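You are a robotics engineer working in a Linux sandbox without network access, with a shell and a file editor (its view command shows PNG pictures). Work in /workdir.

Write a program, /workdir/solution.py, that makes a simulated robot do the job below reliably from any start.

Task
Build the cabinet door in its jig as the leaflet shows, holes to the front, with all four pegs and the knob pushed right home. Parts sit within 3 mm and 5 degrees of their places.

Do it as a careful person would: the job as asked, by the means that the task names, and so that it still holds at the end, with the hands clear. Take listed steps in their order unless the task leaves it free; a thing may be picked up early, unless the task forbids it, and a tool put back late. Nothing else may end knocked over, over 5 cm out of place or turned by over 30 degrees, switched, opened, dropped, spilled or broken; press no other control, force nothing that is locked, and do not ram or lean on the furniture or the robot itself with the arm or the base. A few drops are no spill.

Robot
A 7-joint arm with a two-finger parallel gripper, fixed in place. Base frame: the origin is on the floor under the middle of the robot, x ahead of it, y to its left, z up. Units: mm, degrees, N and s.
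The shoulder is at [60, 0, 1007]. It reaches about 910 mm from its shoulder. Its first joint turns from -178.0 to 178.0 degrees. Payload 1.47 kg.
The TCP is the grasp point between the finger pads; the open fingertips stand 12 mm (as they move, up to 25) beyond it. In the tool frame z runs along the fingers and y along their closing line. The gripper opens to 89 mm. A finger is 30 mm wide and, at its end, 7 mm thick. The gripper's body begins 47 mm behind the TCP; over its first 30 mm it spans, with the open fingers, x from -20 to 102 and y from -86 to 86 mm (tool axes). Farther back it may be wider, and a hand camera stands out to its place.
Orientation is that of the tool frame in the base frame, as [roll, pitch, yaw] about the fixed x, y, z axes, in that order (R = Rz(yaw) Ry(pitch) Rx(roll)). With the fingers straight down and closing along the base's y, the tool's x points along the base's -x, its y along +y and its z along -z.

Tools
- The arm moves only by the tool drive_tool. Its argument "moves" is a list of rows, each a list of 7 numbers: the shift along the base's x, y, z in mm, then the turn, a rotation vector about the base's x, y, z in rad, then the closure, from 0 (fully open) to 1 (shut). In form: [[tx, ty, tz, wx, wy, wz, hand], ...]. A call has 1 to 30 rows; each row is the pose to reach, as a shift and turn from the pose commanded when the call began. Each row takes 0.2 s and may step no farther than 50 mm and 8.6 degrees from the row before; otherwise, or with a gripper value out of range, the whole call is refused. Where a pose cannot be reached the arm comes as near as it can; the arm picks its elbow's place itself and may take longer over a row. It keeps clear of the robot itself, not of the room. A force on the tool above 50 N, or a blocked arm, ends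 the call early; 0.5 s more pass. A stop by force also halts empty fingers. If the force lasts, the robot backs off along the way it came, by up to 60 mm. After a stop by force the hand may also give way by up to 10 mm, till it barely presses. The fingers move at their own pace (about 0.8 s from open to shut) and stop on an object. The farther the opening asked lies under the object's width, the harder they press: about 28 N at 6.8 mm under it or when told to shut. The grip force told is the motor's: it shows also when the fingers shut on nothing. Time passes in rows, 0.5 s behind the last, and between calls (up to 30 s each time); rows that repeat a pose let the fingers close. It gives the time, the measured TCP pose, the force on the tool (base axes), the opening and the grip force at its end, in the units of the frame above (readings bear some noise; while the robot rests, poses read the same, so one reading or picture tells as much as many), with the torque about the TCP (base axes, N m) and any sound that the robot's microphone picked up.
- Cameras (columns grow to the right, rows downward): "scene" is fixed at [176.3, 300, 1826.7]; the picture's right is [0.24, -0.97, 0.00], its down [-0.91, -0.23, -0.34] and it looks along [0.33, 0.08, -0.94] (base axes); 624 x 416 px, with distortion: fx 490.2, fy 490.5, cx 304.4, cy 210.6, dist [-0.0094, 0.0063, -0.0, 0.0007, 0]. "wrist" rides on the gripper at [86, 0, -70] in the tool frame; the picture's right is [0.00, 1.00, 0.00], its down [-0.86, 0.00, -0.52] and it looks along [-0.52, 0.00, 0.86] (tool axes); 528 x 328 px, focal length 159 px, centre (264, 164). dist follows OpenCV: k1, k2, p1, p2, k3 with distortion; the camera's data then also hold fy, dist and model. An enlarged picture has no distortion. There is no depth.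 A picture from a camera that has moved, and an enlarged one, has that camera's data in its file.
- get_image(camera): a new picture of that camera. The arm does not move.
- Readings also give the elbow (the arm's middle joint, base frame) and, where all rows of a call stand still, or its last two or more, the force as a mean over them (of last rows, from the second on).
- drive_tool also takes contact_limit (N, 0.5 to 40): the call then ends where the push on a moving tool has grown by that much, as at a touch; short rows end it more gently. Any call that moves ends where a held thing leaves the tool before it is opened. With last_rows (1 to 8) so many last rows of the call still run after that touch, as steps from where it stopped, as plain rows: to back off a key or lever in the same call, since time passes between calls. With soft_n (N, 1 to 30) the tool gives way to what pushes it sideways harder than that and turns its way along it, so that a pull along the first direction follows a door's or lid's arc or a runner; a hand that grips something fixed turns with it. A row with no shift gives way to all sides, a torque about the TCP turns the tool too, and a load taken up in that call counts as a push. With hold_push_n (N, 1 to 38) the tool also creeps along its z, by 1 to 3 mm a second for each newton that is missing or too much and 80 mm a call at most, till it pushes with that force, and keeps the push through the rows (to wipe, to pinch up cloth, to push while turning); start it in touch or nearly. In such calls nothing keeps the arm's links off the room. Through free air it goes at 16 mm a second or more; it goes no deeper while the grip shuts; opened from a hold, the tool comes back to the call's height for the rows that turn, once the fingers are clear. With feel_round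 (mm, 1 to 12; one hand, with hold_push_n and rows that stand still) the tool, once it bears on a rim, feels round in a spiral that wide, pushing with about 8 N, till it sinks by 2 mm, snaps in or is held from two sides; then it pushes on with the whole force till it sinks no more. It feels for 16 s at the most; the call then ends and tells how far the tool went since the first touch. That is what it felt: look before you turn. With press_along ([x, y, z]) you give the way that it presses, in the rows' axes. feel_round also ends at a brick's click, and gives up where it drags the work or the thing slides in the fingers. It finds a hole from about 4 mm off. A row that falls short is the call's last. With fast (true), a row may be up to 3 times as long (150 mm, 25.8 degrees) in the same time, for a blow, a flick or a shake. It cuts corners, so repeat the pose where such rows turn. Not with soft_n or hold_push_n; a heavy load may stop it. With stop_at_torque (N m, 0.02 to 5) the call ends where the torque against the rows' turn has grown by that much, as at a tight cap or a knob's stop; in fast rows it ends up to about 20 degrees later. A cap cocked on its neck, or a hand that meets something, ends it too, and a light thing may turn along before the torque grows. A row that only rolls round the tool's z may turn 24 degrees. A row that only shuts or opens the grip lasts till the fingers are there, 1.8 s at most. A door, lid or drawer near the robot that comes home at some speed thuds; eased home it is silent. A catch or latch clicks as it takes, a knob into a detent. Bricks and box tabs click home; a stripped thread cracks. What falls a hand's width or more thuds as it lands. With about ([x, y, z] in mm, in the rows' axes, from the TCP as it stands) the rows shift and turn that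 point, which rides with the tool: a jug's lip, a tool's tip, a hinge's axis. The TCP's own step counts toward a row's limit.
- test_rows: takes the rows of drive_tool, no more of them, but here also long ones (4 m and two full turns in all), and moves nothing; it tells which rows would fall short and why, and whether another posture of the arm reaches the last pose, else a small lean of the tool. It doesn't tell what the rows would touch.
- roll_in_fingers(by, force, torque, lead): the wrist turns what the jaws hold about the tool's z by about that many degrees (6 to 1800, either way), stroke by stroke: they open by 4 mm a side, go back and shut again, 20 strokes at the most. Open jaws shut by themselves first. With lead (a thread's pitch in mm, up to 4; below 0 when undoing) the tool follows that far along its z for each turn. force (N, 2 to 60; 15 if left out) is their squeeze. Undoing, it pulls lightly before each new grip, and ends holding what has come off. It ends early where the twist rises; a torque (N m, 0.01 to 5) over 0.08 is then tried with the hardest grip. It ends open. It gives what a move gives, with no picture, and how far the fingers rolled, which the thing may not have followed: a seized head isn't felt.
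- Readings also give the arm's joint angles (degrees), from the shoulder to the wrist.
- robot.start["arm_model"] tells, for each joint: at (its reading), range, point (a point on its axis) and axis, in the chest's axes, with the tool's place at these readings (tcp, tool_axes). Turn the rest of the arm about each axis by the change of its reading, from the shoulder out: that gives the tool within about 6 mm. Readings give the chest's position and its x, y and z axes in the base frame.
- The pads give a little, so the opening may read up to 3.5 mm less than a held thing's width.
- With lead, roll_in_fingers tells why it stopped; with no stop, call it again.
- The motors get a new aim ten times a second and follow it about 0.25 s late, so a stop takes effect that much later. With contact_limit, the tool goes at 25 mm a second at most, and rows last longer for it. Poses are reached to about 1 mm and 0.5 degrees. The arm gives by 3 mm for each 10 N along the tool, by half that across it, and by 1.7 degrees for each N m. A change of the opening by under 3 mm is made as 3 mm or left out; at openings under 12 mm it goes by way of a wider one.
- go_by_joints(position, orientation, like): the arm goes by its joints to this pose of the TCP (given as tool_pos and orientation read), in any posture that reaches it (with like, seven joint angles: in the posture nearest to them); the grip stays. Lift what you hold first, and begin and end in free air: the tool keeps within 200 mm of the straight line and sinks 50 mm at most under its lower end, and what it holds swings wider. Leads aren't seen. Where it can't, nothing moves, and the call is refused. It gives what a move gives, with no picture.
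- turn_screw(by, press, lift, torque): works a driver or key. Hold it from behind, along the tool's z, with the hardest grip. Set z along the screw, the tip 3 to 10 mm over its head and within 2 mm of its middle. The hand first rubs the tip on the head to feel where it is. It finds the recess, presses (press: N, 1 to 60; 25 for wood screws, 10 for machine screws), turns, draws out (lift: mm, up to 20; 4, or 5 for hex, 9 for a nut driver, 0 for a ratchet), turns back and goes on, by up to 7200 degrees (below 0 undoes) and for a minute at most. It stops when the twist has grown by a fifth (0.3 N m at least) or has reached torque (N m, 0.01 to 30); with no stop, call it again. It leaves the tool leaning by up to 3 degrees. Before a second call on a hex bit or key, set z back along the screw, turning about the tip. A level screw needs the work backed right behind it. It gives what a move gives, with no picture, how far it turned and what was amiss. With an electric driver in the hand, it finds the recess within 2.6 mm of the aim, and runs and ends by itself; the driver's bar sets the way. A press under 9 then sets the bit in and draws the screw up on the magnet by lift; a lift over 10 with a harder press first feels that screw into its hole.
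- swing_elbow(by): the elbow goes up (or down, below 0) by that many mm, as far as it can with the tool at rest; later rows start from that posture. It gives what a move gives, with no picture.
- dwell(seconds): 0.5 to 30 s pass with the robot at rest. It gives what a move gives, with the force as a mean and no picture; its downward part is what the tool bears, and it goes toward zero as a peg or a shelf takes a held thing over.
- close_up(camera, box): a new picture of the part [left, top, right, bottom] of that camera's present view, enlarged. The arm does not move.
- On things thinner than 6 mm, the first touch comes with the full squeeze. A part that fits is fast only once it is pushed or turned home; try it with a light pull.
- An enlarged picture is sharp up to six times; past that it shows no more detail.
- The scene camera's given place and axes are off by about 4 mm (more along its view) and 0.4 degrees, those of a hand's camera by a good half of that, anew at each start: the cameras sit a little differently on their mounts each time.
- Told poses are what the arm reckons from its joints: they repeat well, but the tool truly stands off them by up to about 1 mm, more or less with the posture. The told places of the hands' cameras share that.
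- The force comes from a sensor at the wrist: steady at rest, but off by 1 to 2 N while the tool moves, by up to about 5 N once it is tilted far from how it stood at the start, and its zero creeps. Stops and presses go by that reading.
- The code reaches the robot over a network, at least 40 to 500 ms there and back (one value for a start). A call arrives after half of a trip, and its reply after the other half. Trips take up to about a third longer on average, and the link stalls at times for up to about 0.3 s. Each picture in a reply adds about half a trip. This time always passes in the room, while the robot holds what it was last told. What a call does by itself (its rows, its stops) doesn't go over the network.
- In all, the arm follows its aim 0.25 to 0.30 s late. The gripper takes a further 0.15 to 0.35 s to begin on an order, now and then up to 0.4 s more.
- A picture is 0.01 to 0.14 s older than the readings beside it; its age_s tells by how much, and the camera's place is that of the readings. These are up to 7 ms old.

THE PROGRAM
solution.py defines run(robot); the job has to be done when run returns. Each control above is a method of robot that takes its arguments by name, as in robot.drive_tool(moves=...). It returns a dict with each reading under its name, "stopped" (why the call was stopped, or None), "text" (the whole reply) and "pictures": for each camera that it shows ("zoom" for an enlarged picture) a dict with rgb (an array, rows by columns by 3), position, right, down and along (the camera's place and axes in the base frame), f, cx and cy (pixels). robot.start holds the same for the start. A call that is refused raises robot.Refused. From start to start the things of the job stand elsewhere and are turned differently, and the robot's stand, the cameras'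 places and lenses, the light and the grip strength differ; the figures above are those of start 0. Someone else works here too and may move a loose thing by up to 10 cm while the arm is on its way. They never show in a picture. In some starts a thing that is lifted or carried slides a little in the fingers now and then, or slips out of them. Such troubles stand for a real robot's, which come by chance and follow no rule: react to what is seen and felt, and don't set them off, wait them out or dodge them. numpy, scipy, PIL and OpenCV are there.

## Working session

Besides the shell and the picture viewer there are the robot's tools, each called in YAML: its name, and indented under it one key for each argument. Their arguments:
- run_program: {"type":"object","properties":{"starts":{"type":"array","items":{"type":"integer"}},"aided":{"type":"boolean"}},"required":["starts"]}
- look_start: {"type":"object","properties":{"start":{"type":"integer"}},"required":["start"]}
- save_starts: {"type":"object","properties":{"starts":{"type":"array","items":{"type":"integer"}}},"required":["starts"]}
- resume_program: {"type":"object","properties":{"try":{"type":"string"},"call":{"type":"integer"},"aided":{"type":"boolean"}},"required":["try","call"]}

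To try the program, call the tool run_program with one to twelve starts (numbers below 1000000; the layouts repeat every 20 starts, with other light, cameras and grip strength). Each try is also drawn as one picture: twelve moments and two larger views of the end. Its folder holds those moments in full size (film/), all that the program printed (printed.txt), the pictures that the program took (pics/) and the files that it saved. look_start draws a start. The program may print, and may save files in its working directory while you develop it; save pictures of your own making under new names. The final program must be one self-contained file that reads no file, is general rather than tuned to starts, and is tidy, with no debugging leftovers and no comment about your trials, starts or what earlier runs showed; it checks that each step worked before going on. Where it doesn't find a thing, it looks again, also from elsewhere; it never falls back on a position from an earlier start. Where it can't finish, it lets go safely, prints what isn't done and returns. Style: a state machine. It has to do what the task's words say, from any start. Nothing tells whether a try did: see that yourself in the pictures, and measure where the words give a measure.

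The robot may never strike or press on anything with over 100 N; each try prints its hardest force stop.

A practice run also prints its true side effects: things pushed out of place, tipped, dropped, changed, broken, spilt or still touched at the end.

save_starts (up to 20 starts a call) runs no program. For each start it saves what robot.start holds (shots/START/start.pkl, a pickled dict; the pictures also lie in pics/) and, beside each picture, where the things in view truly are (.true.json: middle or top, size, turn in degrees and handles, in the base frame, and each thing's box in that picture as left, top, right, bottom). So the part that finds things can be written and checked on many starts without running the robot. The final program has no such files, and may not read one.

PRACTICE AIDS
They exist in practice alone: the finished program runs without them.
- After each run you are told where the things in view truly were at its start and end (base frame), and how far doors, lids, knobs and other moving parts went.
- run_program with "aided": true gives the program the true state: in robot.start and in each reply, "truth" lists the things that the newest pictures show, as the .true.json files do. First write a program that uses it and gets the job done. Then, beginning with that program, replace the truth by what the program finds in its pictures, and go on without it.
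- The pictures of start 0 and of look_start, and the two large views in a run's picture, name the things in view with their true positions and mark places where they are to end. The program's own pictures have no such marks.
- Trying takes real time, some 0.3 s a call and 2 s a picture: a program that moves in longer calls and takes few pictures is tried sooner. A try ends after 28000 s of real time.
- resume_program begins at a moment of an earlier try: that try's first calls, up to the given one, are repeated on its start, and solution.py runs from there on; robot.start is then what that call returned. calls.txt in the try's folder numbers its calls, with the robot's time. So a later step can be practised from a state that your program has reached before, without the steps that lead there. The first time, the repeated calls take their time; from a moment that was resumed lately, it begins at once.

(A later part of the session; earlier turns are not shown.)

```bash
cd /workdir && cat src/30_fit.py src/32_spot.py src/35_hand.py
```

```text
# ---------------------------------------------------------------------------
# Measuring: fitting shapes to the edges in pictures
# ---------------------------------------------------------------------------

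def doubt(mm, degrees, pivot=np.eye(4)):
    """The doubt about a pose: standard deviations along and about the axes of a pivot on it."""
    axes, lever = pivot[:3, :3], np.cross(pivot[:3, 3], pivot[:3, :3].T).T
    return np.block([[axes * mm, np.radians(lever * degrees)], [0 * axes, axes * degrees]])


class Mount:
    """What is learnt about a camera: how it sits off its told pose, and the tint that it gives to grey."""

    def __init__(self):
        self.pose, self.grey = np.eye(4), np.zeros(2)


class View:
    """A picture with its camera and the robot's parts that stood in the way."""

    def __init__(self, picture, mount, robot_parts=()):
        self.rgb = np.asarray(picture['rgb'])
        self.image = 100 * np.log(cv2.GaussianBlur(self.rgb.astype(np.float32), (0, 0), 0.7) + 25)
        self.told = frame(picture['right'], picture['down'], picture['along'], picture['position'])
        self.mount, self.robot_parts = mount, list(robot_parts)
        self.focal = np.array([picture['f'], picture.get('fy', picture['f'])])
        self.centre = np.array([picture['cx'], picture['cy']])
        self.size = np.array(self.rgb.shape[1::-1])
        slope = np.linalg.norm(np.gradient(cv2.blur(self.image, (1, 7))[::4], axis=1), axis=2)
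        self.grain = max(0.4, float(np.median(slope)))

    @property
    def pose(self):
        return self.told @ self.mount.pose

    def tints(self):
        """The warmth and the redness of each pixel."""
        smooth = cv2.GaussianBlur(self.rgb.astype(np.float32), (0, 0), 1.2)
        return 100 * np.log(smooth + 5) @ np.float32([[1, 1.2], [0, -2], [-1, 0.8]])

    def learn_grey(self):
        """Take the cooler half of the picture for the bench."""
        tints = self.tints.reshape(-1, 2)
        self.mount.grey = np.median(tints[tints[:, 0] < np.median(tints[:, 0])], axis=0)

    def likeness(self, wood):
        """How much each pixel looks like a kind of wood, from 0 to 1."""
        tints = self.tints - self.mount.grey
        beyond = np.abs(tints - tints.clip(*wood.T)) / [6, 2.5]
        return (1 - beyond.max(axis=2)).clip(0, 1).astype(np.float32)

    def project(self, points):
        """Pixels (counted from the picture's corner) and depths of points."""
        local = apply(inv(self.pose), points)
        depth = np.maximum(local[..., 2], 1e-3)
        return local[..., :2] / depth[..., None] * self.focal + self.centre, depth

    def shows(self, points, things, border=6):
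        pixels, depth = self.project(points)
        seen = (depth > 15) & np.all((pixels > border) & (pixels < self.size - border), axis=1)
        for thing in list(things) + self.robot_parts:
            if seen.any():
                seen[seen] = thing.entry(self.pose[:3, 3], points[seen]) == 1
        return seen

    def read(self, image, pixels):
        """An image's values at these pixels; zero outside it."""
        count = pixels.size // 2
        grid = np.resize((pixels - 0.5).clip(-1e4, 1e4).astype(np.float32), (count // 1000 + 1, 1000, 2))
        values = cv2.remap(image, grid, None, cv2.INTER_LINEAR).reshape(-1, *image.shape[2:])
        return values[:count].reshape(pixels.shape[:-1] + image.shape[2:])


class Trace:
    """The edges that a view shows within `reach` mm across each visible edge of a thing."""

    PEAKS = 6

    def __init__(self, view, thing, things, reach):
        self.view, self.thing = view, thing
        eye = apply(inv(thing.pose), view.pose[:3, 3])
        spacing = np.clip(5 * np.linalg.norm(eye) / view.focal[0], thing.shape.radius / 100, 8)
        marks, ways = thing.shape.marks(spacing, eye)
        seen = view.shows(apply(thing.pose, marks), [thing] + [t for t in things if t is not thing])
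        self.marks, ways = marks[seen], ways[seen]
        self.count = len(self.marks)
        if not self.count:
            return
        self.pixels, depth = view.project(apply(thing.pose, self.marks))
        along = unit(view.project(apply(thing.pose, self.marks + 0.1 * ways))[0] - self.pixels)
        self.across = along[:, ::-1] * [1, -1]
        self.scale = view.focal[0] / depth                   # pixels a mm
        self.blur = np.hypot(0.45, 0.1 * self.scale)         # pixels by which a true edge may be off
        self._find_peaks(along, np.clip(reach * self.scale, 3, 110))

    def _find_peaks(self, along, reach):
        steps = np.arange(-int(reach.max()) - 3, int(reach.max()) + 4)
        lines = self.pixels[:, None] + steps[:, None] * self.across[:, None]
        profile = np.mean([self.view.read(self.view.image, lines + k * along[:, None])
                           for k in (-3, -1.5, 0, 1.5, 3)], axis=0)
        slope = np.linalg.norm(np.gradient(profile, axis=1), axis=2)
        usable = (np.abs(steps) <= reach[:, None]) & np.all((lines > 4) & (lines < self.view.size - 4), axis=2)
        peaks = slope * (slope == ndimage.maximum_filter1d(slope, 5, axis=1)) * usable
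        best = np.argsort(-peaks, axis=1)[:, :self.PEAKS]
        rows = np.arange(self.count)[:, None]
        left, top, right = (slope[rows, (best + k).clip(0, len(steps) - 1)] for k in (-1, 0, 1))
        self.offsets = steps[best] + np.clip(0.5 * (right - left) / (2 * top - left - right + 1e-6), -0.5, 0.5)
        contrast = peaks[rows, best] / self.view.grain
        self.strengths = np.clip(np.log(contrast / 2 + 1e-6) / 2, 0, 1) ** 0.7

    def misses(self):
        """How far each edge found lies from where the present poses put it, in pixels."""
        pixels = self.view.project(apply(self.thing.pose, self.marks))[0]
        return self.offsets - np.sum((pixels - self.pixels) * self.across, axis=1)[:, None]

    def slopes(self, unknown):
        """How the edges move in the picture as a thing or a mount is nudged."""
        relative = inv(self.view.pose) @ self.thing.pose
        local = apply(relative, self.marks)
        pull = np.column_stack([self.across, -np.sum(self.across * local[:, :2], axis=1) / local[:, 2]])
        pull *= self.scale[:, None]
        if unknown is self.view.mount:
            return -np.hstack([pull, np.radians(np.cross(local, pull))])
        pull = pull @ relative[:3, :3]
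        return np.hstack([pull, np.radians(np.cross(self.marks, pull))]) * (unknown is self.thing)


class Fit:
    """The edges of some things in some views, as a linear problem in the unknown poses.

    `doubts` gives the doubt about each unknown."""

    def __init__(self, views, traced, things, doubts, reach):
        self.doubts, self.support, self.share = doubts, 0.0, 0.0
        traces = [Trace(view, thing, things, reach) for view in views for thing in traced]
        traces = [trace for trace in traces if trace.count]
        self.count = sum(trace.count for trace in traces)
        if not self.count:
            return
        self.misses = np.vstack([trace.misses() for trace in traces])
        self.strengths = np.vstack([trace.strengths for trace in traces])
        self.scale = np.concatenate([trace.scale for trace in traces])
        self.blur = np.concatenate([trace.blur for trace in traces])
        self.foremost = np.concatenate([np.full(trace.count, trace.thing is traced[0]) for trace in traces])
        self.slopes = np.vstack([np.hstack([trace.slopes(unknown) @ spread
                                            for unknown, spread in doubts.items()]) for trace in traces])

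    def _match(self, guesses, slack):
        """For each guess and mark: the weight and the miss of the edge that suits it best."""
        width = np.hypot(self.blur, slack * self.scale)
        moved = guesses @ self.slopes.T
        weights = self.strengths * np.exp(-0.25 * ((self.misses - moved[..., None]) / width[:, None]) ** 2)
        return weights.max(axis=2), self.misses[np.arange(self.count), weights.argmax(axis=2)], width

    def settle(self, guesses, slacks, prior):
        """Draw each guess to the edges near it; return the best one."""
        for slack in slacks:
            weights, misses, width = self._match(guesses, slack)
            weighted = (self.slopes * (0.25 * weights / width ** 2)[..., None]).transpose(0, 2, 1)
            normal = weighted @ self.slopes + np.eye(len(prior))
            guesses = np.linalg.solve(normal, weighted @ misses[..., None] + prior[:, None])[..., 0]
        weights = self._match(guesses, 0)[0]
        best = np.argmax(weights.sum(axis=1) - 0.5 * np.sum((guesses - prior) ** 2, axis=1))
        told = self.slopes / self.blur[:, None]
        least = linalg.eigvalsh(told.T * weights[best] @ told + 0.5 * np.eye(len(prior)),
                                told.T @ told + np.eye(len(prior)))[0]
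        self.support = (2 * weights[best].mean() + least) / 3
        self.share = weights[best] @ self.foremost / (self.foremost.sum() + 1)
        self.covariance = np.linalg.inv(normal[best])
        return guesses[best]

    def search(self, slack):
        """The best of many guesses from all over the range of doubt."""
        guesses = np.random.default_rng(0).normal(size=(600, self.slopes.shape[1]))
        guesses[0] = 0
        scores = np.concatenate([self._match(some, slack)[0].sum(axis=1) for some in np.split(guesses, 20)])
        chosen = guesses[np.r_[0, np.argsort(-scores)[:14]]]
        return self.settle(chosen, slack * np.array([1.5, 1, 1, 0.7, 0.5, 0.35, 0.2, 0.1, 0, 0]), guesses[0])

    def adopt(self, guess):
        for (unknown, spread), six in zip(self.doubts.items(), guess.reshape(-1, 6)):
            unknown.pose = unknown.pose @ nudge(spread @ six)


def measure(views, traced, things, doubts, reach):
    """Move the unknowns till the traced things fit the views; `things` may hide them.

    Returns the last fit, whose `support` is the share of the edges that were found."""
    done = np.zeros(6 * len(doubts))
    for stage, width in enumerate([reach, min(reach, 2.5), 1.0]):
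        fit = Fit(views, traced, things, doubts, width)
        if fit.count < 8:
            break
        if stage == 0:
            guess = fit.search(reach / 8)
        else:
            guess = fit.settle(0 * done[None], width * np.array([0.2, 0.1, 0.05, 0, 0]), -done)
        fit.adopt(guess)
        done += guess
    return fit


# ---------------------------------------------------------------------------
# Searching: where a shape lies, by a swarm of guesses that climb to what the views show
# ---------------------------------------------------------------------------

BEARINGS = 12
LEEWAYS = (4, 2, 1)     # pixels by which an edge may be missed, from the first guesses to the last
CHANCE = np.random.default_rng(0)


def patch(pose, x, y, depth=1):
    """A level area on which things may lie."""
    return Thing(Shape([box(x, y, [-depth, 0])]), pose)


def resting(shape, pose):
    """The pose raised or lowered till the shape lies on the plane z = 0."""
    return shift(z=-apply(pose, shape.corners)[:, 2].min()) @ pose


def nudges(shifts, turns):
    poses = np.tile(np.eye(4), (len(turns), 1, 1))
    poses[:, :3, 3], poses[:, :3, :3] = shifts, Rotation.from_rotvec(turns, degrees=True).as_matrix()
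    return poses


@functools.lru_cache(maxsize=48)
def edge_maps(view, leeway):
    """For each of some bearings: how clear an edge of that bearing runs within `leeway` pixels."""
    slopes = np.stack(np.gradient(view.image, axis=(1, 0)), axis=-1)
    xx, xy, yy = (cv2.GaussianBlur(np.sum(slopes[..., a] * slopes[..., b], axis=2), (0, 0), 0.8)
                  for a, b in ((0, 0), (0, 1), (1, 1)))
    contrast = np.sqrt(np.hypot(xx - yy, 2 * xy)) / view.grain
    clear = np.clip(np.log(contrast / 2.5 + 1e-6) / 1.5, 0, 1) * (contrast >= 1.1 * cv2.blur(contrast, (5, 5)))
    twice = np.arctan2(-2 * xy, yy - xx)
    disc = cv2.getStructuringElement(cv2.MORPH_ELLIPSE, (2 * leeway + 1,) * 2)
    maps = [clear * np.cos(twice - 2 * np.pi * k / BEARINGS).clip(0) ** 4 for k in range(BEARINGS)]
    return np.float16([cv2.GaussianBlur(cv2.dilate(one, disc), (0, 0), 0.9 * leeway) for one in maps])


class Evidence:
    """A view, made ready to be asked about many points at once."""

    def __init__(self, view, wood, things):
        self.view, self.likeness = view, view.likeness(wood)
        cells = np.stack(np.meshgrid(*(np.arange(1.5, size + 2, 3) for size in view.size)), axis=-1)
        rays = np.dstack([(cells - view.centre) / view.focal, np.ones(cells.shape[:2])]).reshape(-1, 3)
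        ends = apply(view.pose, 2000 * rays)
        depths = 2000 * np.min([thing.entry(view.pose[:3, 3], ends) for thing in things + view.robot_parts], axis=0)
        depths = np.kron(depths.reshape(cells.shape[:2]), np.ones((3, 3)))
        self.depths = np.pad(depths[3:view.size[1] - 3, 3:view.size[0] - 3], 3)

    def locate(self, points):
        """The cells of points (x, y, z first, in the camera's axes), and whether no known thing hides them."""
        depths = np.maximum(points[2], 1)
        cells = tuple((points[k] / depths * self.view.focal[k] + self.view.centre[k])
                      .clip(0, self.view.size[k] - 1).astype(int) for k in (1, 0))
        return cells, depths < self.depths[cells]


class Swarm:
    """Looks for a shape in some views, among known things."""

    def __init__(self, views, shape, things):
        self.views, self.shape, self.things = views, shape, things
        self.evidence = [Evidence(view, shape.wood, things) for view in views]
        odds = np.cumsum(shape.lengths ** 0.6 * np.minimum(1, 8 * shape.lengths / shape.radius) * shape.crease)
        edge = np.searchsorted(odds, np.linspace(0.005, 0.995, 80) * odds[-1])
        self.marks, self.ways = spread_along(shape.edges, np.bincount(edge, minlength=len(odds)))
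        self.sides = shape.sides[edge]
        inner = (self.marks - 2.5 * unit(self.sides.sum(axis=1)))[self.sides.any(axis=(1, 2))]
        self.inner = np.vstack([inner[::2], inner[1::6] / 2])

    def colour(self, poses, points):
        """For each pose: how well the points suit the wood, and the share of them that is in sight."""
        like = seen = 0
        for evidence in self.evidence:
            cells, shown = evidence.locate(self._local(evidence, poses, points, 1))
            like, seen = like + evidence.likeness[cells] * shown, seen + shown
        unseen = 0.02 * len(points) * (len(self.views) - 0.9)
        return np.array([(like.sum(axis=1) / (seen.sum(axis=1) + unseen)) ** 2, np.mean(seen > 0, axis=1)])

    def outline(self, poses, leeway):
        """For each pose: the share of the shape's edges that are found."""
        found = seen = 0
        for evidence in self.evidence:
            eyes = np.einsum('nij,ni->nj', poses[:, :3, :3], evidence.view.pose[:3, 3] - poses[:, :3, 3])
            facing = [eyes @ side.T >= np.sum(side * self.marks, axis=1) for side in self.sides.transpose(1, 0, 2)]
            points, ways = (self._local(evidence, poses, *some) for some in ((self.marks, 1), (self.ways, 0)))
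            cells, shown = evidence.locate(points * (1 - 3 / np.maximum(points[2], 5)))
            shown &= facing[0] | facing[1]
            runs = ways[:2] * points[2] - points[:2] * ways[2]
            bearings = np.round(np.arctan2(runs[1], runs[0]) * BEARINGS / np.pi).astype(int) % BEARINGS
            found += np.sum(edge_maps(evidence.view, leeway)[(bearings, *cells)] * shown, axis=1, dtype=float)
            seen += shown.sum(axis=1)
        return found / (seen + 3 * len(self.evidence))

    @staticmethod
    def _local(evidence, poses, points, weight):
        relative = np.float32(inv(evidence.view.pose) @ poses)[:, :3].transpose(1, 0, 2)
        return relative @ np.float32(np.column_stack([points, np.full(len(points), weight)]).T)

    def rate(self, poses, leeway):
        return self.colour(poses, self.inner).prod(axis=0) * (0.05 * leeway + self.outline(poses, leeway))

    def scatter(self, rests, area, height=0.0):
        """Guesses on an area in these rests; with a height, also guesses above it and in any attitude."""
        count = 30000
        rests = np.array([resting(self.shape, rest) for rest in rests])
        which = CHANCE.integers(len(rests), size=10 * count)
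        places = CHANCE.uniform(area.shape.low, area.shape.high, (len(which), 3))
        places[:, 2] = rests[which, 2, 3] + CHANCE.exponential(height, len(which)) * (CHANCE.random(len(which)) < 0.7)
        places = apply(area.pose, places)
        odds = self.colour(nudges(places, 0 * places), np.zeros((1, 3)))[0] ** 3 + 1e-9
        chosen = CHANCE.choice(len(places), count, p=odds / odds.sum())
        tumbles = CHANCE.normal(size=(count, 3)) * CHANCE.choice([0, 20, 90], (count, 1)) * bool(height)
        yaws = nudges(-rests[which[chosen], :3, 3], np.outer(CHANCE.uniform(0, 360, count), Z))
        return nudges(places[chosen], tumbles) @ yaws @ rests[which[chosen]]

    def _distinct(self, poses, scores, count, distance):
        """The best poses that put the shape's corners so far apart."""
        moments = np.einsum('nij,j,nkj->nik', poses[:, :3, :3], self.shape.high - self.shape.low, poses[:, :3, :3])
        middle = (self.shape.corners.mean(axis=0) + self.inner.mean(axis=0)) / 2
        traits = np.hstack([poses[:, :3, 3] + poses[:, :3, :3] @ middle, moments.reshape(-1, 9) / 3])
        kept, order = [], np.argsort(-scores)
        while len(order) and len(kept) < count:
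            kept.append(order[0])
            order = order[np.linalg.norm(traits[order] - traits[order[0]], axis=1) > distance]
        return poses[kept]

    def climb(self, poses, free):
        """The best poses near these guesses, the best first; unless `free`, they keep their height and lean."""
        poses = poses[np.argsort(-self.colour(poses, self.inner).prod(axis=0))[:3000]]
        scores = self.rate(poses, LEEWAYS[0])
        for leeway, count in zip(LEEWAYS, (80, 36, 16)):
            stride = leeway * np.sqrt(self.shape.radius) / 7
            poses = self._distinct(poses, scores, count, 3 + 1.5 * stride)
            for _ in range(14):
                steps = stride * CHANCE.normal(size=(len(poses), 12, 6)) * CHANCE.random((len(poses), 12, 6)) ** 2
                steps[:, 0] = 0
                steps[..., 3:] /= self.shape.levers
                steps = np.einsum('nij,nksj->nksi', poses[:, :3, :3], steps.reshape(len(poses), 12, 2, 3))
                steps[:, 8 * free:] *= [[1, 1, 0], [0, 0, 1]]
                brood = np.repeat(poses, 12, axis=0)
                moves = nudges(*steps.reshape(-1, 2, 3).transpose(1, 0, 2))
                brood[:, :3, :3], brood[:, :3, 3] = moves[:, :3, :3] @ brood[:, :3, :3], (brood + moves)[:, :3, 3]
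                scores = self.rate(brood, leeway).reshape(-1, 12)
                poses, scores = brood[12 * np.arange(len(poses)) + scores.argmax(axis=1)], scores.max(axis=1)
        return list(self._distinct(poses, scores, 10, 5))

    def examine(self, pose, level):
        """Measure the shape near a pose, at which it may be known to lie level; return (rating, thing)."""
        thing = Thing(self.shape, pose)
        unsure = doubt(2, 2 / self.shape.levers)
        if level:
            unsure = doubt([2.5, 2.5, 0.7], np.array([50, 50, 200]) / self.shape.radius, inv(turned_like(pose)))
        support = measure(self.views, [thing], self.things, {thing: unsure}, 5).support
        overlap = thing.clearance(self.things, 0)
        borne = overlap > -3 and Thing(self.shape, shift(z=-8) @ thing.pose).clearance(self.things, 0) < overlap - 0.5
        return borne * support * self.colour(thing.pose[None], self.inner)[0, 0], thing


# ---------------------------------------------------------------------------
# The hand, in tool axes
# ---------------------------------------------------------------------------

FULL_GAP = 88.8


def fingertip(gap):
    """How far the fingertips stand beyond the TCP: they swing on 55 mm links."""
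    return np.sqrt(55 ** 2 - (gap / 2 - 8.9) ** 2) - 30.04


@functools.lru_cache(maxsize=None)
def hand_shape(gap):
    tip, pad = fingertip(gap), gap / 2
    solids = [Solid(np.vstack([box_corners(span(42), span(106), [-45]),
                               box_corners(span(70), span(110), [-125])])),
              Solid(np.vstack([ring(44, z, 8)[:, [0, 2, 1]] for z in (-125, -300)])),
              Solid(np.vstack([box_corners([70, 111], span(38), [-60, -100]),
                               box_corners([36], span(20), [-125])])),
              box([-58, -30], span(40), [-118, -76])]
    for side in SIDES:
        solids += [box(span(31), [side * pad, side * (pad + 7)], [tip - 46, tip]),
                   box(span(18), [side * (pad + 7), side * (pad + 13)], [tip - 46, tip - 8]),
                   Solid(np.vstack([box_corners(span(30), [side * (pad + 4), side * (pad + 18)], [tip - 40]),
                                    box_corners(span(30), [side * 14, side * (0.6 * pad + 58)], [-62, -95])]))]
    return Shape(solids)


def hand_at(pose, gap):
    return Thing(hand_shape(round(gap)), pose)


def downward(yaw=0.0, tilt=0.0):
    """The hand pointing down with its camera toward -y, then tilted to point toward +y, then yawed."""
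    return turn(Z, yaw) @ turn(X, tilt) @ frame(-Y, -X, -Z, [0, 0, 0])
```

```bash
cd /workdir && cat src/37_leaflet.py src/40_kin.py src/50_arm.py
```

```text
# ---------------------------------------------------------------------------
# The parts' kinds, and the leaflet's steps
# ---------------------------------------------------------------------------

@dataclass(eq=False)
class Grip:
    pose: np.ndarray        # the tool's pose on the part
    width: float
    cost: float = 0.0


@dataclass(eq=False)
class Kind:
    shape: Shape
    symmetries: list        # turns that leave it as it is
    rests: list             # turns in which it lies still
    grips: list             # grips in which it can be fitted
    handles: list           # grips in which it can only be moved
    perches: list           # groups of turns in which to set it down for a new grip, the best first
    head: Grip              # where the shut fingers press it home
    mouth: float            # how far from its seat it has to enter an opening
    plug: bool = False      # it is a tight fit and goes in from the front, not from above


@dataclass(eq=False)
class Step:
    name: str
    kind: Kind
    seat: np.ndarray        # the part's pose on the jig
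    part: Thing = None      # the part that sits there


def grip_at(point, attitude, width, depth, aside=0.0, cost=0.0):
    """The grip that has a point `depth` behind the fingertips and `aside` from their middle."""
    return Grip(shift(*point) @ attitude @ shift(-aside, 0, depth - fingertip(width)), width, cost)


def fan(axes, width, points, tilts=range(0, 360, 18), cost=0.0):
    """Grips that close along the x of `axes`, from several directions, with more or less of the pads."""
    pads = [(12, 0), (7, 0), (2.5, 0)] + [(depth, aside * side) for side in SIDES for depth, aside in
                                         ((1.5, 3), (7, 7), (4, 7), (7, 12), (3, 12), (1.5, 14))]
    attitudes = [axes @ downward(yaw, tilt) for yaw in (0, 180) for tilt in tilts]
    return [grip_at(point, attitude, width, depth, aside, cost + 10 * rank + 60 / min(depth, 16 - abs(aside)))
            for rank, point in enumerate(points) for attitude in attitudes for depth, aside in pads]


def turns(axis, count):
    return [turn(axis, 360 * k / count) for k in range(count)]


def yawed(attitudes, count=2):
    return [yaw @ attitude for attitude in attitudes for yaw in turns(Z, count)]


UPRIGHT = np.eye(4)
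HALF_TURNS = [UPRIGHT, turn(Z, 180), turn(X, 180), turn(Y, 180)]
ALONG_X, ALONG_Y, ALONG_Z = UPRIGHT, turn(Z, 90), turn(Y, 90)
SLANTS = np.array([18, 36, 54])     # tilts that lower the camera
KNOB_LEAN = 17.6        # how far the stem of a lying knob points down


def top_grips(top, places, depths):
    return [grip_at([x, 0, top], downward(yaw), 19, depth, cost=abs(x) / 3 + 200 / depth - 200 / depths[0])
            for depth in depths for yaw in (-90, 90) for x in places]


def stiles(shape, mouth):
    handles = (fan(ALONG_Y, 19, [[0, 0, 0], [0, 0, 12], [0, 0, -12], [35, 0, 0], [-35, 0, 0]])
               + fan(ALONG_Z, 45, [[0, 0, 0], [35, 0, 0], [-35, 0, 0]]))
    perches = [yawed([UPRIGHT]), yawed([turn(Y, 90), turn(Y, -90)]), yawed(turns(X, 4)[1:])]
    return Kind(shape, [UPRIGHT], turns(X, 4), top_grips(22.5, (0, 18, -18), (38, 22, 11)), handles, perches,
                grip_at([0, 0, 22.5], downward(), 0, 0), mouth)


def rails(shape, symmetries):
    grips = top_grips(55, [0], (32, 22, 11))
    for tilts, cost in ((SLANTS, 10), (-SLANTS, 22)):
        grips += fan(ALONG_Y, 19, [[0, 0, 40]], tilts, cost) + fan(ALONG_X, 45, [[0, 0, 35], [0, 0, 10]], tilts, cost)
    points = [[0, 0, 0], [0, 0, 35]]
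    rests = [turn(X, 90), turn(Y, 90), turn(Y, -90)]
    perches = [yawed([turn(Z, 90) @ rests[0], *rests[1:]])]
    return Kind(shape, symmetries, rests, grips, fan(ALONG_X, 45, points) + fan(ALONG_Y, 19, points), perches,
                grip_at([0, 0, 83], downward(), 0, 0), 28)


def panels():
    grips = [grip_at([0, 0, 62.5], downward(yaw, tilt), 6, depth, cost=abs(depth - 36) / 10 + abs(tilt) / 5)
             for depth in (36, 46, 56) for tilt in range(-45, 46, 15) for yaw in (-90, 90)]
    grips += fan(ALONG_Y, 6, [[x, 0, 50] for x in (0, 25, -25)], [0, *SLANTS, *-SLANTS], 25)
    handles = fan(ALONG_Y, 6, [[0, 0, 48], [34, 0, 48], [34, 0, 25]])
    return Kind(PANEL, HALF_TURNS, [turn(X, 90)], grips, handles, [],
                grip_at([0, 0, 62.5], downward(), 0, 0), 146)


def pegs():
    symmetries = [end @ roll for end in turns(Z, 2) for roll in turns(Y, 4)]
    grips = [grip_at([0, -1, z], downward(0, 25), 8, 0, -15, 3 * (z + 2)) for z in np.arange(-2, 3.6, 0.5)]
    handles = fan(ALONG_X, 8, [[0, 0, 0], [0, 9, 0]]) + fan(ALONG_Y, 34, [[0, 0, 0]], (-18, 0, 18), 30)
    return Kind(PEG, symmetries, [UPRIGHT], grips, handles, [],
                grip_at([0, -17, 0], downward(0, 30), 0, 0, -15), 15, plug=True)


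def knobs():
    grips = [grip_at([0, -12, 0], downward(0, tilt), 28, 8, aside, tilt / 3 - 2 * aside)
             for aside in (-2, -9, -12) for tilt in (KNOB_LEAN, 30, 45)]
    return Kind(KNOB, turns(Y, 24), [turn(X, -KNOB_LEAN), turn(X, 90)], grips, fan(ALONG_X, 28, [[0, -12, 0]]),
                [yawed([turn(X, -KNOB_LEAN), turn(X, 9)], 4)], grip_at([0, -20.5, 0], downward(0, 30), 0, 0, -15),
                12, plug=True)


def leaflet():
    """The steps, in their order."""
    end_rail, panel, peg = rails(END_RAIL, turns(X, 2)), panels(), pegs()
    return [Step('hinge stile', stiles(HINGE_STILE, 40), shift(0, 0, 62.5)),
            Step('left rail', end_rail, shift(-RAIL_X, 0, 140)),
            Step('middle rail', rails(MIDDLE_RAIL, HALF_TURNS), shift(0, 0, 140)),
            Step('right rail', end_rail, shift(RAIL_X, 0, 140) @ turn(Z, 180)),
            Step('left panel', panel, shift(-PANEL_X, 0, 139.5)),
            Step('right panel', panel, shift(PANEL_X, 0, 139.5)),
            Step('knob stile', stiles(KNOB_STILE, 28), shift(0, 0, 217.5)),
            Step('lower left peg', peg, shift(-RAIL_X, -11.5, 70)),
            Step('lower right peg', peg, shift(RAIL_X, -11.5, 70)),
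            Step('upper left peg', peg, shift(-RAIL_X, -11.5, 210)),
            Step('upper right peg', peg, shift(RAIL_X, -11.5, 210)),
            Step('knob', knobs(), shift(70, -18, 222))]


# ---------------------------------------------------------------------------
# The arm's kinematics
# ---------------------------------------------------------------------------

class Kinematics:
    EASE = np.array([0.1, 0.1, 0.4, 0.1, 0.45, 0.1, 0.05])    # dislike of each joint's departure
    EASY = np.array([0.0, 20.0, 0.0, 100.0, 0.0, 50.0, 0.0])
    MARGINS = np.array([22, 22, 22, 12, 22, 22, 9])           # how far each joint should stay from its ends
    MAST = np.array([-90.0, 165.0])                           # the pole on the robot's stand
    STRAIGHT = 33.0                                           # the elbow's reading near full stretch
    NEAREST = 170.0                                           # how near the wrist may come to the first axis

    def __init__(self, start):
        model = start['arm_model']
        chest = frame(*start['chest axes'], start['chest position'])
        self.at = np.array(model['at'])
        self.low, self.high = np.array(model['range']).T
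        self.low[3] = self.STRAIGHT
        self.points = apply(chest, model['point'])
        self.axes = unit(np.array(model['axis'])) @ chest[:3, :3].T
        self.tool = chest @ frame(*model['tool_axes'], model['tcp'])

    def forward(self, joints):
        """The tool's pose, and a point and the axis of each joint."""
        pose, points, axes = np.eye(4), [], []
        for point, axis, angle in zip(self.points, self.axes, joints - self.at):
            points.append(apply(pose, point))
            axes.append(pose[:3, :3] @ axis)
            step = turn(axis, angle)
            step[:3, 3] = point - step[:3, :3] @ point
            pose = pose @ step
        return pose @ self.tool, np.array(points), np.array(axes)

    def strain(self, joints, relax=True):
        """Residuals that grow in awkward postures and near the joints' ends, and their slopes."""
        margins = self.MARGINS if relax else 5
        over = joints - np.clip(joints, self.low + margins, self.high - margins)
        residuals = np.r_[relax * self.EASE * (joints - self.EASY), 3 * over]
        return residuals, np.vstack([np.diag(relax * self.EASE), np.diag(3.0 * (over != 0))])

    def solve(self, goal, joints, relax=True):
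        """A posture for a pose: the easiest found from these joints, or else the nearest; or None."""
        joints = np.array(joints, float)
        for _ in range(40):
            pose, points, axes = self.forward(joints)
            miss = np.r_[goal[:3, 3] - pose[:3, 3], 5 * six_of(goal @ inv(pose))[3:]]
            slopes = np.vstack([np.radians(np.cross(axes, pose[:3, 3] - points)).T, 5 * axes.T])
            residuals, eases = self.strain(joints, relax)
            normal = 30 * slopes.T @ slopes + eases.T @ eases + 0.5 * np.eye(7)
            step = np.linalg.solve(normal, 30 * slopes.T @ miss - eases.T @ residuals)
            size = np.abs(step).max()
            joints += step * min(1.0, 25 / max(size, 1e-9))
            if size < 0.2:
                break
        room = np.minimum(joints - self.low, self.high - joints).min()
        cramped = (np.linalg.norm((points[4] - points[0])[:2]) < self.NEAREST
                   or relax and np.linalg.norm(points[3, :2] - self.MAST) < 135)
        return joints if room > 3 and np.linalg.norm(miss) < 3 and not cramped else None

    def postures(self, goal):
        """(cost, joints) of the postures that reach a pose, the easiest first."""
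        bearing = heading(apply(goal, [0, 0, -200]) - self.points[0])
        found = []
        for roll in (-120, 120):
            joints = self.solve(goal, [bearing, 20, 0, 100, 0, 50, roll])
            if joints is not None and all(np.abs(joints - other).max() > 10 for _, other in found):
                found.append((np.linalg.norm(self.strain(joints)[0]), joints))
        return sorted(found, key=lambda entry: entry[0])


# ---------------------------------------------------------------------------
# Moving and looking
# ---------------------------------------------------------------------------

class Trouble(Exception):
    """A step did not work."""


class Limbs:
    """The arm in a posture, as a string of balls."""

    RADIUS = 62.0

    def __init__(self, kinematics, joints):
        self.tool, points, axes = kinematics.forward(joints)
        knees = [points[1], points[3], points[4] - 300 * axes[4], points[4], apply(self.tool, [0, 0, -270])]
        self.centres = np.vstack([np.linspace(a, b, 7) for a, b in zip(knees, knees[1:])])

    def entry(self, eye, points):
        misses = np.linalg.norm(np.cross(unit(points - eye)[:, None], self.centres - eye), axis=2)
        return 1.0 * (misses.min(axis=1) > self.RADIUS)

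    def clearance(self, things, enough):
        return min(thing.shape.distance(apply(inv(thing.pose), self.centres), enough + self.RADIUS)
                   for thing in things) - self.RADIUS


class Arm:
    """The robot's moves. `aim` is the pose commanded, `pose` the pose measured."""

    ROOM = 14.0     # the clearance kept on long ways
    CLUTTER = patch(shift(z=BENCH_TOP + 45), span(4000), span(4000), 300)      # what may lie about unknown
    # Postures on the way: how much of the first joint's and of the others' turns is done, and how far it is raised.
    DETOURS = [None, (0.5, 0.5, 12), (0, 1, 0), (1, 0, 0), (0, 0.5, 20), (1, 0.5, 20)]

    def __init__(self, robot):
        self.robot, self.kinematics = robot, Kinematics(robot.start)
        self.held = None        # the thing in the fingers
        self.in_hand = None     # its pose in tool axes
        self.snapped = False    # a snap has been heard
        self._note(robot.start)
        self.aim, self.closure = self.pose, 0.0
        self.readings = 1       # on how many readings the aim rests

    def call(self, control, **arguments):
        try:
            return getattr(self.robot, control)(**arguments)
        except self.robot.Refused as refusal:
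            raise Trouble(f'{control} was refused: {refusal}') from None

    def _note(self, reply):
        self.pose = shift(*reply['tool_pos'])
        self.pose[:3, :3] = Rotation.from_euler('xyz', reply['orientation'], degrees=True).as_matrix()
        self.joints, self.force = np.array(reply['joint angles']), np.array(reply['ft_force'])
        self.gap = reply['finger_gap']
        if self.held:
            self.held.pose = self.pose @ self.in_hand

    def _arrive(self, reply, goal):
        """Take in a move's reply; tell whether the move ran to its end."""
        self._note(reply)
        self.snapped |= 'snap' in reply['text']
        touched = 'as much as was asked' in (reply['stopped'] or '')
        if touched:
            way = six_of(inv(self.aim) @ goal)
            share = six_of(inv(self.aim) @ self.pose)[:3] @ way[:3] / max(way[:3] @ way[:3], 1.0)
            self.aim, self.readings = self.aim @ nudge(share * way), 0
        elif reply['stopped'] or 'out of reach' in reply['text']:
            self.aim, self.readings = self.pose, 0
            raise Trouble(reply['stopped'] or 'a pose is out of reach')
        else:
            self.aim = goal
        return not touched

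    def rest(self):
        """Take the aim, which shifts when the hand gives way to a touch, from how the tool stands in free air."""
        self.readings = min(self.readings + 1, 6)
        self.aim = self.aim @ nudge(six_of(inv(self.aim) @ self.pose) / self.readings)

    def follow(self, poses, limit=None):
        """Go through poses, one a row; False if a touch of `limit` N ended the move."""
        options = {'contact_limit': float(limit)} if limit else {}
        for some in np.array_split(poses, 1 + len(poses) // 25):
            rows = [[*(pose - self.aim)[:3, 3].tolist(), *np.radians(six_of(pose @ inv(self.aim))[3:]).tolist(),
                     self.closure] for pose in some]
            if not self._arrive(self.call('drive_tool', moves=rows, **options), some[-1]):
                return False
        return True

    def drive(self, goal, pace=25.0, limit=None):
        """Go straight to a pose at `pace` mm a row."""
        distance, angle = apart(self.aim, goal)
        shares = np.linspace(0, 1, 2 + int(max(distance / pace, angle / 6)))[1:]
        return self.follow([self.aim @ nudge(share * six_of(inv(self.aim) @ goal)) for share in shares], limit)

    def swing(self, first, last):
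        """Go from one stop (pose, joints) to the next on the way that even turns of the joints give."""
        misses = [six_of(inv(self.kinematics.forward(joints)[0]) @ pose) for pose, joints in (first, last)]

        def pose_at(share):
            joints = first[1] + share * (last[1] - first[1])
            return self.kinematics.forward(joints)[0] @ nudge(misses[0] + share * (misses[1] - misses[0]))

        shares = np.linspace(0, 1, 25)
        rows = np.cumsum([0] + [max(np.divide(apart(pose_at(a), pose_at(b)), [40, 7]))
                                for a, b in zip(shares, shares[1:])])
        self.follow([pose_at(np.interp(row, rows, shares)) for row in np.linspace(0, rows[-1], 2 + int(rows[-1]))[1:]])

    def set_gap(self, gap):
        closure = float(np.clip(1 - gap / FULL_GAP, 0, 1))
        if closure != self.closure:
            self.closure = closure
            self.drive(self.aim)

    def clearance(self, pose, things, enough):
        """The clearance of the hand and of what it holds at a pose, up to `enough`."""
        enough = hand_at(pose, self.gap).clearance(things, enough)
        return Thing(self.held.shape, pose @ self.in_hand).clearance(things, enough) if self.held else enough

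    def _roomy(self, pose, things):
        """Whether the hand is well clear at a pose, and what it holds would be clear after sliding down."""
        return (self.clearance(pose, [self.CLUTTER, *things], self.ROOM) >= self.ROOM
                and not (self.held and self.clearance(shift(z=-25) @ pose, things, 0) < 0))

    def _exits(self, pose, joints, things):
        """The roomy stops (pose, joints) at a pose, straight above it, and above it toward the robot."""
        stops = [(pose, joints)]
        for way in (Z, Z - 0.6 * unit(pose[:3, 3] * [1, 1, 0])):
            raised = joints
            for rise in (25, 50, 85, 125, 170, 220, 280):
                above = shift(*(rise * way)) @ pose
                raised = self.kinematics.solve(above, raised, relax=False)
                if raised is None or self.clearance(above, things, 0) < 0:
                    break
                stops.append((above, raised))
            else:
                break
        return [stop for stop in stops if self._roomy(stop[0], things)]

    def _swings_freely(self, first, last, things):
        count = 3 + int(np.abs((last - first) * [3, 3, 2, 2, 1.5, 1.5, 1]).max() / 6)
        path = (Limbs(self.kinematics, joints) for joints in np.linspace(first, last, count))
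        return all(self._roomy(limbs.tool, things) and limbs.clearance(things, self.ROOM) > self.ROOM - 0.1
                   for limbs in path)

    def _route(self, goal, things):
        """The stops of a free way to a pose: over the present one, perhaps a detour, and over the goal."""
        ups = self._exits(self.aim, self.joints, things)
        postures = sorted(self.kinematics.postures(goal),
                          key=lambda entry: entry[0] + 0.015 * np.abs(entry[1] - self.joints).max())
        for _, posture in postures:
            downs = self._exits(goal, posture, things)
            pairs = sorted(itertools.product(ups, downs), key=lambda pair: pair[0][0][2, 3] + pair[1][0][2, 3])
            for detour, (up, down) in itertools.product(self.DETOURS, pairs):
                stops = [up, down]
                if detour:
                    slewed, bent, raised = detour
                    between = up[1] + np.r_[slewed, [bent] * 6] * (down[1] - up[1]) - raised * np.eye(7)[1]
                    stops.insert(1, (self.kinematics.forward(between)[0], between))
                if all(self._swings_freely(a[1], b[1], things) for a, b in zip(stops, stops[1:])):
                    return stops
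        raise Trouble('there is no free way' if postures else 'a pose is out of reach')

    def travel(self, goal, things):
        """Go to a pose through free air: up, across and down, as low as things allow."""
        self.rest()
        stops = self._route(goal, things)
        if apart(self.aim, stops[0][0])[0] > 1:
            self.drive(stops[0][0])
        for first, last in zip(stops, stops[1:]):
            self.swing(first, last)
        planned, present = (self.kinematics.forward(joints)[1][3] for joints in (stops[-1][1], self.joints))
        if np.linalg.norm(planned - present) > 50 and present[2] < planned[2]:
            self._arrive(self.call('swing_elbow', by=float(planned[2] - present[2] + 10)), self.aim)
        self.rest()
        if apart(self.aim, goal)[0] > 2:
            self.drive(goal, 15)
            self.rest()


class Eyes:
    def __init__(self, robot, arm):
        self.arm = arm
        self.mounts = {'wrist': Mount(), 'scene': Mount()}
        self.whole = {name: View(robot.start['pictures'][name], mount) for name, mount in self.mounts.items()}
        self.on_hand = inv(arm.pose) @ self.whole['wrist'].told

    def look(self, camera, points, border=8.0):
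        """An enlarged picture of these points and `border` mm round them."""
        arm, whole = self.arm, self.whole[camera]
        in_the_way = [hand_at(arm.pose, arm.gap)]
        if camera == 'wrist':
            whole.told = arm.pose @ self.on_hand
        else:
            in_the_way.append(Limbs(arm.kinematics, arm.joints))
        pixels, depth = whole.project(np.asarray(points, float))
        room = border * whole.focal[0] / np.maximum(depth[:, None], 50)
        low = (pixels - room).min(axis=0).clip(0, whole.size)
        high = (pixels + room).max(axis=0).clip(0, whole.size)
        half = whole.size / 2 * np.clip(((high - low) / whole.size).max(), 1 / 6, 0.99)
        middle = np.clip((low + high) / 2, half, whole.size - half)
        frame_box = np.r_[middle - half, middle + half].round().astype(int).tolist()
        picture = arm.call('close_up', camera=camera, box=frame_box)['pictures']['zoom']
        return View(picture, self.mounts[camera], in_the_way)
```

```bash
cd /workdir && cat src/60_bench.py src/65_plan.py
```

```text
# ---------------------------------------------------------------------------
# What is known about the bench
# ---------------------------------------------------------------------------

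SEEN = 0.3      # the rating from which on a thing counts as seen


def first(entry):
    return entry[0]


def find_level(views, shape, area, things):
    """The fixture of a shape that stands on an area, or None."""
    swarm = Swarm(views, shape, [area, *things])
    poses = swarm.climb(swarm.scatter([UPRIGHT], area), free=False)
    rating, thing = max((swarm.examine(pose @ yaw, level=True) for pose in poses[:4] for yaw in turns(Z, 2)), key=first)
    return thing if rating > SEEN else None


def hollowness(views, thing, others):
    """Above zero if the views show dark where a thing should have holes and grooves; below if they don't."""
    total = 0.0
    for view, (middle, outward, across) in itertools.product(views, HOLLOWS[thing.shape]):
        points = apply(thing.pose, middle + np.outer([-6.8, 6.8, -1.5, 0, 1.5], across))
        pixels, depth = view.project(points)
        facing = unit(view.pose[:3, 3] - points[3]) @ thing.pose[:3, :3] @ outward
        if facing > max(0.2, 0.35 * depth[3] / view.focal[0]) and view.shows(points, others).all():
            light = view.read(view.image, pixels).mean(axis=1)
            total += np.clip((light[:2].min() - light[2:].min()) / 5 - 1, -1, 1)
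    return total


class Bench:
    def __init__(self, jig, steps):
        self.jig, self.steps = jig, steps
        self.kinds = {step.kind.shape: step.kind for step in steps}
        self.top = patch(jig.pose, [-480, 680], [-215, 165])
        self.bounds = Thing(Shape([box(span(3000), [-230, 900], [-300, 0]),
                                   box(span(3000), [165, 900], [0, 270])]), jig.pose)
        self.fixtures = {JIG: jig}
        self.loose = []
        self.phantoms = []      # parts that were not there at a closer look

    @property
    def door(self):
        return [step.part for step in self.steps if step.part]

    def things(self, but=None):
        return [thing for thing in [*self.fixtures.values(), *self.door, *self.loose] if thing is not but]

    def obstacles(self, but=None):
        return [self.bounds] + self.things(but)

    def stock(self, kind):
        return [part for part in self.loose if part.shape is kind.shape]

    def missing(self, kind):
        return sum(step.kind is kind and not step.part for step in self.steps) - len(self.stock(kind))

    def slots(self, shape):
        """The fixture that holds parts of a shape, and their seats on it."""
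        if shape in (END_RAIL, MIDDLE_RAIL):
            return self.fixtures[RAIL_RACK], [shift(0, y, 89) for y in ((-80, 80) if shape is END_RAIL else [0])]
        if shape is PANEL:
            return self.fixtures[PANEL_RACK], [shift(0, y, 68.5) for y in (-35, 35)]
        if shape is PEG:
            return self.fixtures[TRAY], [shift(x, 0, 26) for x in range(-95, 40, 10)]
        return self.fixtures[TRAY], [shift(82.5, 0, 32.5) @ turn(X, -90)] if shape is KNOB else []

    def settled(self, part):
        """The pose in which a part lies level on what is right under it, or None."""
        kind, attitude, others = self.kinds[part.shape], turned_like(part.pose), self.obstacles(but=part)
        ups = [(attitude @ symmetry @ inv(rest))[:3, 2] for rest in kind.rests for symmetry in kind.symmetries]
        up = max(ups, key=lambda up: up[2])
        lean = np.degrees(np.arccos(min(up[2], 1)))
        pose = shift(*part.place[:2]) @ resting(part.shape, turn(unit(np.cross(up, Z)), lean) @ attitude)
        levels = np.unique(np.round(4 * np.concatenate([fixture.corners[:, 2] for fixture in self.fixtures.values()])))
        for level in levels[np.abs(levels / 4 + pose[2, 3] - part.place[2]) < 6] / 4:
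            if lean < 35 and abs(Thing(part.shape, shift(z=level - 3) @ pose).clearance(others, 0) + 3) < 0.4:
                return shift(z=level) @ pose
        return None

    # -- Bringing it up to date --

    def find_fixtures(self, views):
        """Find the racks and the tray, and bring the views in line with them; tell whether all are found."""
        new = [shape for shape in (RAIL_RACK, PANEL_RACK, TRAY) if shape not in self.fixtures]
        for shape in new:
            if fixture := find_level(views, shape, self.top, self.obstacles()):
                if shape is PANEL_RACK:     # it is square, and its slots run along the jig
                    fixture.pose = min((fixture.pose @ yaw for yaw in turns(Z, 4)),
                                       key=lambda pose: apart(pose, self.jig.pose)[1])
                self.fixtures[shape] = fixture
        doubts = {view.mount: doubt(0.7, 0.2) for view in views}
        doubts.update({self.fixtures[shape]: doubt([2, 2, 0.3], [0, 0, 1]) for shape in new if shape in self.fixtures})
        measure(views, list(self.fixtures.values()), self.things(), doubts, 3)
        return len(self.fixtures) == 4

    def sightings(self, swarm, poses):
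        """(rating, part) for what the views show near these poses, lying level or not."""
        found = []
        for pose in poses:
            rating, part = swarm.examine(pose, level=False)
            found.append((0.85 * rating, part))
            rack, seats = self.slots(swarm.shape)
            levels = [rack.pose @ seat @ symmetry for seat in seats for symmetry in HALF_TURNS]
            levels = [level for level in levels if np.all(np.less(apart(level, part.pose), [5, 3]))]
            level = levels[0] if levels else self.settled(part)
            if level is not None:
                found.append(swarm.examine(shift(*(part.pose - level)[:2, 3]) @ level, level=True))
        return found

    def add(self, swarm, poses, least):
        """Add the missing parts that the views show near these poses."""
        found = []
        for rating, part in self.sightings(swarm, poses):
            disproved = sum(phantom.shape is part.shape and apart(phantom.pose, part.pose)[0] < 8
                            for phantom in self.phantoms)
            found.append((rating * 0.8 ** disproved, part))
        for rating, part in sorted(found, key=first, reverse=True):
            if rating > least and self.missing(self.kinds[part.shape]) and part.clearance(self.loose, 0) > -3:
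                self.loose.append(part)

    def right_way(self, views, part, shape, known):
        """(score, pose) for the half turn in which a shape's holes and grooves best suit the views of a part."""
        poses = [part.pose @ flip for flip in HALF_TURNS]
        scores = [hollowness(views, Thing(shape, pose), self.things(but=part))
                  + 0.2 * np.diag(inv(self.jig.pose) @ pose)[1:3].sum() for pose in poses]
        scores[0] += part in known and shape is part.shape
        return max(zip(scores, poses), key=first)

    def take_stock(self, views):
        """Find all loose parts anew: where they were, in their slots, or anywhere on the bench."""
        for part in self.loose[:]:
            rating, seen = Swarm(views, part.shape, self.obstacles(but=part)).examine(part.pose, level=True)
            if rating < 1.3 * SEEN or np.abs(seen.corners - part.corners).max() > 3 or part in self.phantoms:
                self.loose.remove(part)
        known, kinds = self.loose[:], sorted(self.kinds.values(), key=lambda kind: -kind.shape.radius)
        for anywhere, least in ((False, 0.8 * SEEN), (True, 1.4 * SEEN), (True, SEEN)):
            for kind in kinds:
                rack, seats = self.slots(kind.shape)
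                if self.missing(kind) and (anywhere or seats and kind.shape is not PEG):
                    swarm = Swarm(views, kind.shape, self.obstacles())
                    self.add(swarm, swarm.climb(swarm.scatter(kind.rests, self.top, 40), free=True) if anywhere
                             else [rack.pose @ seat for seat in seats], least)
        pair = [part for part in self.loose if part.shape in (HINGE_STILE, KNOB_STILE)]
        shapes = max(itertools.permutations([part.shape for part in pair]), key=lambda shapes: sum(
            self.right_way(views, part, shape, known)[0] for part, shape in zip(pair, shapes)))
        for part, shape in zip(pair, shapes):
            part.shape = shape
        for part in self.loose:
            if part.shape in HOLLOWS:
                part.pose = self.right_way(views, part, part.shape, known)[1]

    def confirm(self, views, part):
        """Measure a loose part anew; tell whether it is there."""
        swarm = Swarm(views, part.shape, self.obstacles(but=part))
        self.loose.remove(part)
        found = self.sightings(swarm, [part.pose])
        if max(found, key=first)[0] < 0.55:
            strays = CHANCE.normal(size=(2, 3000, 3)) * CHANCE.random((3000, 1))
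            guesses = part.pose @ nudges(12 * strays[0], 12 * strays[1] / part.shape.levers)
            found += [(0.9 * rating, seen) for rating, seen in self.sightings(swarm, swarm.climb(guesses, True)[:4])]
        self.loose.append(part)
        rating, seen = max(found, key=first)
        if rating > SEEN:
            part.pose = seen.pose
        else:
            self.phantoms.append(part)
        return rating > SEEN


# ---------------------------------------------------------------------------
# Planning: which part to take, in which grip, and where to put it
# ---------------------------------------------------------------------------

HOVER = 60.0        # how far behind a grip the hand stops to look
STAND_OFF = 7.0     # how far before an opening a part is lined up
SPARE_PLACES = list(itertools.product((0, -30, 30, -100, 100), (-110, -95, -125, -80, -140, -155)))   # before the jig


@dataclass(eq=False)
class Berth:
    """A place for a part, and the way into it, in the axes of the thing that takes it."""

    host: Thing
    seat: np.ndarray
    way: np.ndarray
    mouth: float            # how far from the seat the part has to enter
    lead: np.ndarray        # from where it is brought before the mouth
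    final: bool = False     # it is the part's place in the door

    def __post_init__(self):
        self.nominal = self.host.pose

    def pose(self, out=0.0):
        return self.host.pose @ shift(*(-out * self.way)) @ self.seat

    @property
    def porch(self):
        return self.host.pose @ shift(*(self.lead - (self.mouth + STAND_OFF) * self.way)) @ self.seat

    def proud(self, part):
        """How far a part is from being right in."""
        return (self.seat[:3, 3] - apply(inv(self.host.pose), part.place)) @ self.way


@dataclass(eq=False)
class Plan:
    part: Thing
    start: np.ndarray       # the part's pose, among those that its symmetry allows
    grip: Grip
    berth: Berth = None
    gap: float = 0.0        # the opening with which the hand comes to the part

    def pick(self):
        return self.start @ self.grip.pose

    @property
    def hover(self):
        return self.pick @ shift(z=-HOVER)


def slant_cost(tool):
    """A hand is best that closes level and points down, or else away from the robot."""
    return 20 * (1 + tool[2, 2]) + 60 * abs(tool[2, 1]) + 20 * max(0, -tool[:2, 2] @ unit(tool[:2, 3]))


def turning_cost(a, b):
    return 2 * (3 - np.sum(a[:3, :3] * b[:3, :3]))


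def moving_cost(a, b):
    turning = turning_cost(a, b)
    return turning + 3 * (turning > 0.1) + np.linalg.norm((a - b)[:3, 3]) / 30


def cheapest(options, surcharge):
    """Of (cost, option) pairs, the one that costs least with its surcharge, or (inf, None)."""
    best = (np.inf, None)
    for cost, option in sorted(options, key=lambda entry: entry[0]):
        if cost >= best[0]:
            break
        cost += surcharge(option)
        if cost < best[0]:
            best = (cost, option)
    return best


class Planner:
    """Plans the next move of one of the leaflet's steps."""

    def __init__(self, arm, bench, step):
        self.arm, self.bench, self.step, self.kind = arm, bench, step, step.kind
        self.strains = {}
        door = joined(bench.door, bench.jig.pose) if bench.door else copy.copy(bench.jig)
        self.home = Berth(door, step.seat, Y if self.kind.plug else -Z, self.kind.mouth, -50 * Y, final=True)

    def strain(self, pose):
        """What it costs the arm to reach a pose; infinite if it can't."""
        key = (*(pose[:3, :3] * 8).round().ravel(), *(pose[:3, 3] / 12).round())
        if key not in self.strains:
            kinematics, fixed = self.arm.kinematics, [self.bench.bounds, *self.bench.door]
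            self.strains[key] = min([max(0.0, cost - 15) / 2 for cost, joints in kinematics.postures(pose)
                                     if Limbs(kinematics, joints).clearance(fixed, 16) > 15], default=np.inf)
        return self.strains[key]

    def opening(self, part, pose, grip):
        """The widest useful opening with which the hand gets to and from a part at a pose, or 0."""
        tool, others = pose @ grip.pose, self.bench.obstacles(but=part)
        if tool[2, 2] > 0.1 or hand_at(tool, grip.width).clearance(others, 1) < 1:
            return 0
        others.append(Thing(part.shape, pose))
        for room in (16, 10, 5):
            gap = max(grip.width + room, 13)
            if all(hand_at(tool @ shift(z=-back), gap).clearance(others, 1) >= 1 for back in (0, 12, 30, HOVER)):
                return gap
        return 0

    def placing_cost(self, part, grip, berth, short=0.0):
        """What it costs to bring a part to within `short` mm of its seat; infinite if the hand can't."""
        if not self.opening(part, berth.pose(short), grip):
            return np.inf
        return max(self.strain(pose @ grip.pose) for pose in (berth.porch, berth.pose(berth.mouth + STAND_OFF + 8)))

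    def spare_places(self, part, attitude):
        """(room, berth) for a part on the bench, the roomiest first."""
        berths = [Berth(copy.copy(self.bench.jig), shift(x, y) @ resting(part.shape, attitude), -Z, 0, 20 * Z)
                  for x, y in SPARE_PLACES]
        rooms = [Thing(part.shape, berth.pose()).clearance(self.bench.things(but=part), 45) for berth in berths]
        return sorted(zip(rooms, berths), key=lambda entry: -entry[0])

    def perches(self, part):
        """Groups of berths where a part can be set down for a new grip, the best first."""
        bench, shape, others = self.bench, part.shape, self.bench.things(but=part)
        yield [Berth(copy.copy(rack), inv(rack.pose) @ slot @ yaw, -Z, 0 if shape is PEG else 28, 20 * Z)
               for rack, slot in bench.racked.get(shape, []) for yaw in turns(Z, 2)
               if Thing(shape, slot).clearance([thing for thing in others if thing is not rack], 5) >= 5]
        for attitudes in self.kind.perches:
            yield [berth for attitude in attitudes for room, berth in self.spare_places(part, attitude)[:2] if room > 6]

    def _best(self, parts, grips, berths):
        """The cheapest plan that takes one of the parts to one of the berths, or None."""
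        @functools.lru_cache(maxsize=None)
        def placing(part, grip):
            return cheapest([(slant_cost(berth.pose() @ grip.pose), berth) for berth in berths],
                            lambda berth: self.placing_cost(part, grip, berth))

        def surcharge(plan):
            plan.gap = self.opening(plan.part, plan.start, plan.grip)
            if not plan.gap:
                return np.inf
            cost, plan.berth = placing(plan.part, plan.grip)
            if plan.berth:
                cost += turning_cost(plan.start, plan.berth.pose()) + 2 * (plan.grip.width + 16 - plan.gap)
                cost += max(self.strain(plan.hover), self.strain(plan.pick))
            return cost

        grips = [grip for grip in grips if any(berth.seat[2] @ grip.pose[:, 2] < 0.1 for berth in berths)]
        plans = [Plan(part, part.pose @ symmetry, grip)
                 for part in parts for symmetry in self.kind.symmetries for grip in grips]
        options = [(plan.grip.cost + slant_cost(plan.pick) + moving_cost(self.arm.pose, plan.pick), plan)
                   for plan in plans if plan.pick[2, 2] < 0.1]
        return cheapest(options, surcharge)[1]

    def plan(self):
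        """Take a part straight to the door if a grip allows it, else to where it can be gripped anew."""
        parts = self.bench.stock(self.kind)
        if plan := self._best(parts, self.kind.grips, [self.home]):
            return plan
        for part in parts:
            for berths in self.perches(part):
                if plan := self._best([part], self.kind.handles, berths):
                    return plan
        raise Trouble(f'there is no way to grip the {self.step.name}')

    def plan_set_down(self):
        """The plan that puts the part in the hand where it can be gripped anew, or None."""
        arm = self.arm
        grips = [Grip(symmetry @ inv(arm.in_hand), arm.gap) for symmetry in self.kind.symmetries]
        for berths in self.perches(arm.held):
            options = [(slant_cost(berth.pose() @ grip.pose), Plan(arm.held, arm.pose @ inv(grip.pose), grip, berth))
                       for grip in grips for berth in berths]
            if plan := cheapest(options, lambda plan: self.placing_cost(plan.part, plan.grip, plan.berth, 4))[1]:
                return plan
        return None
```

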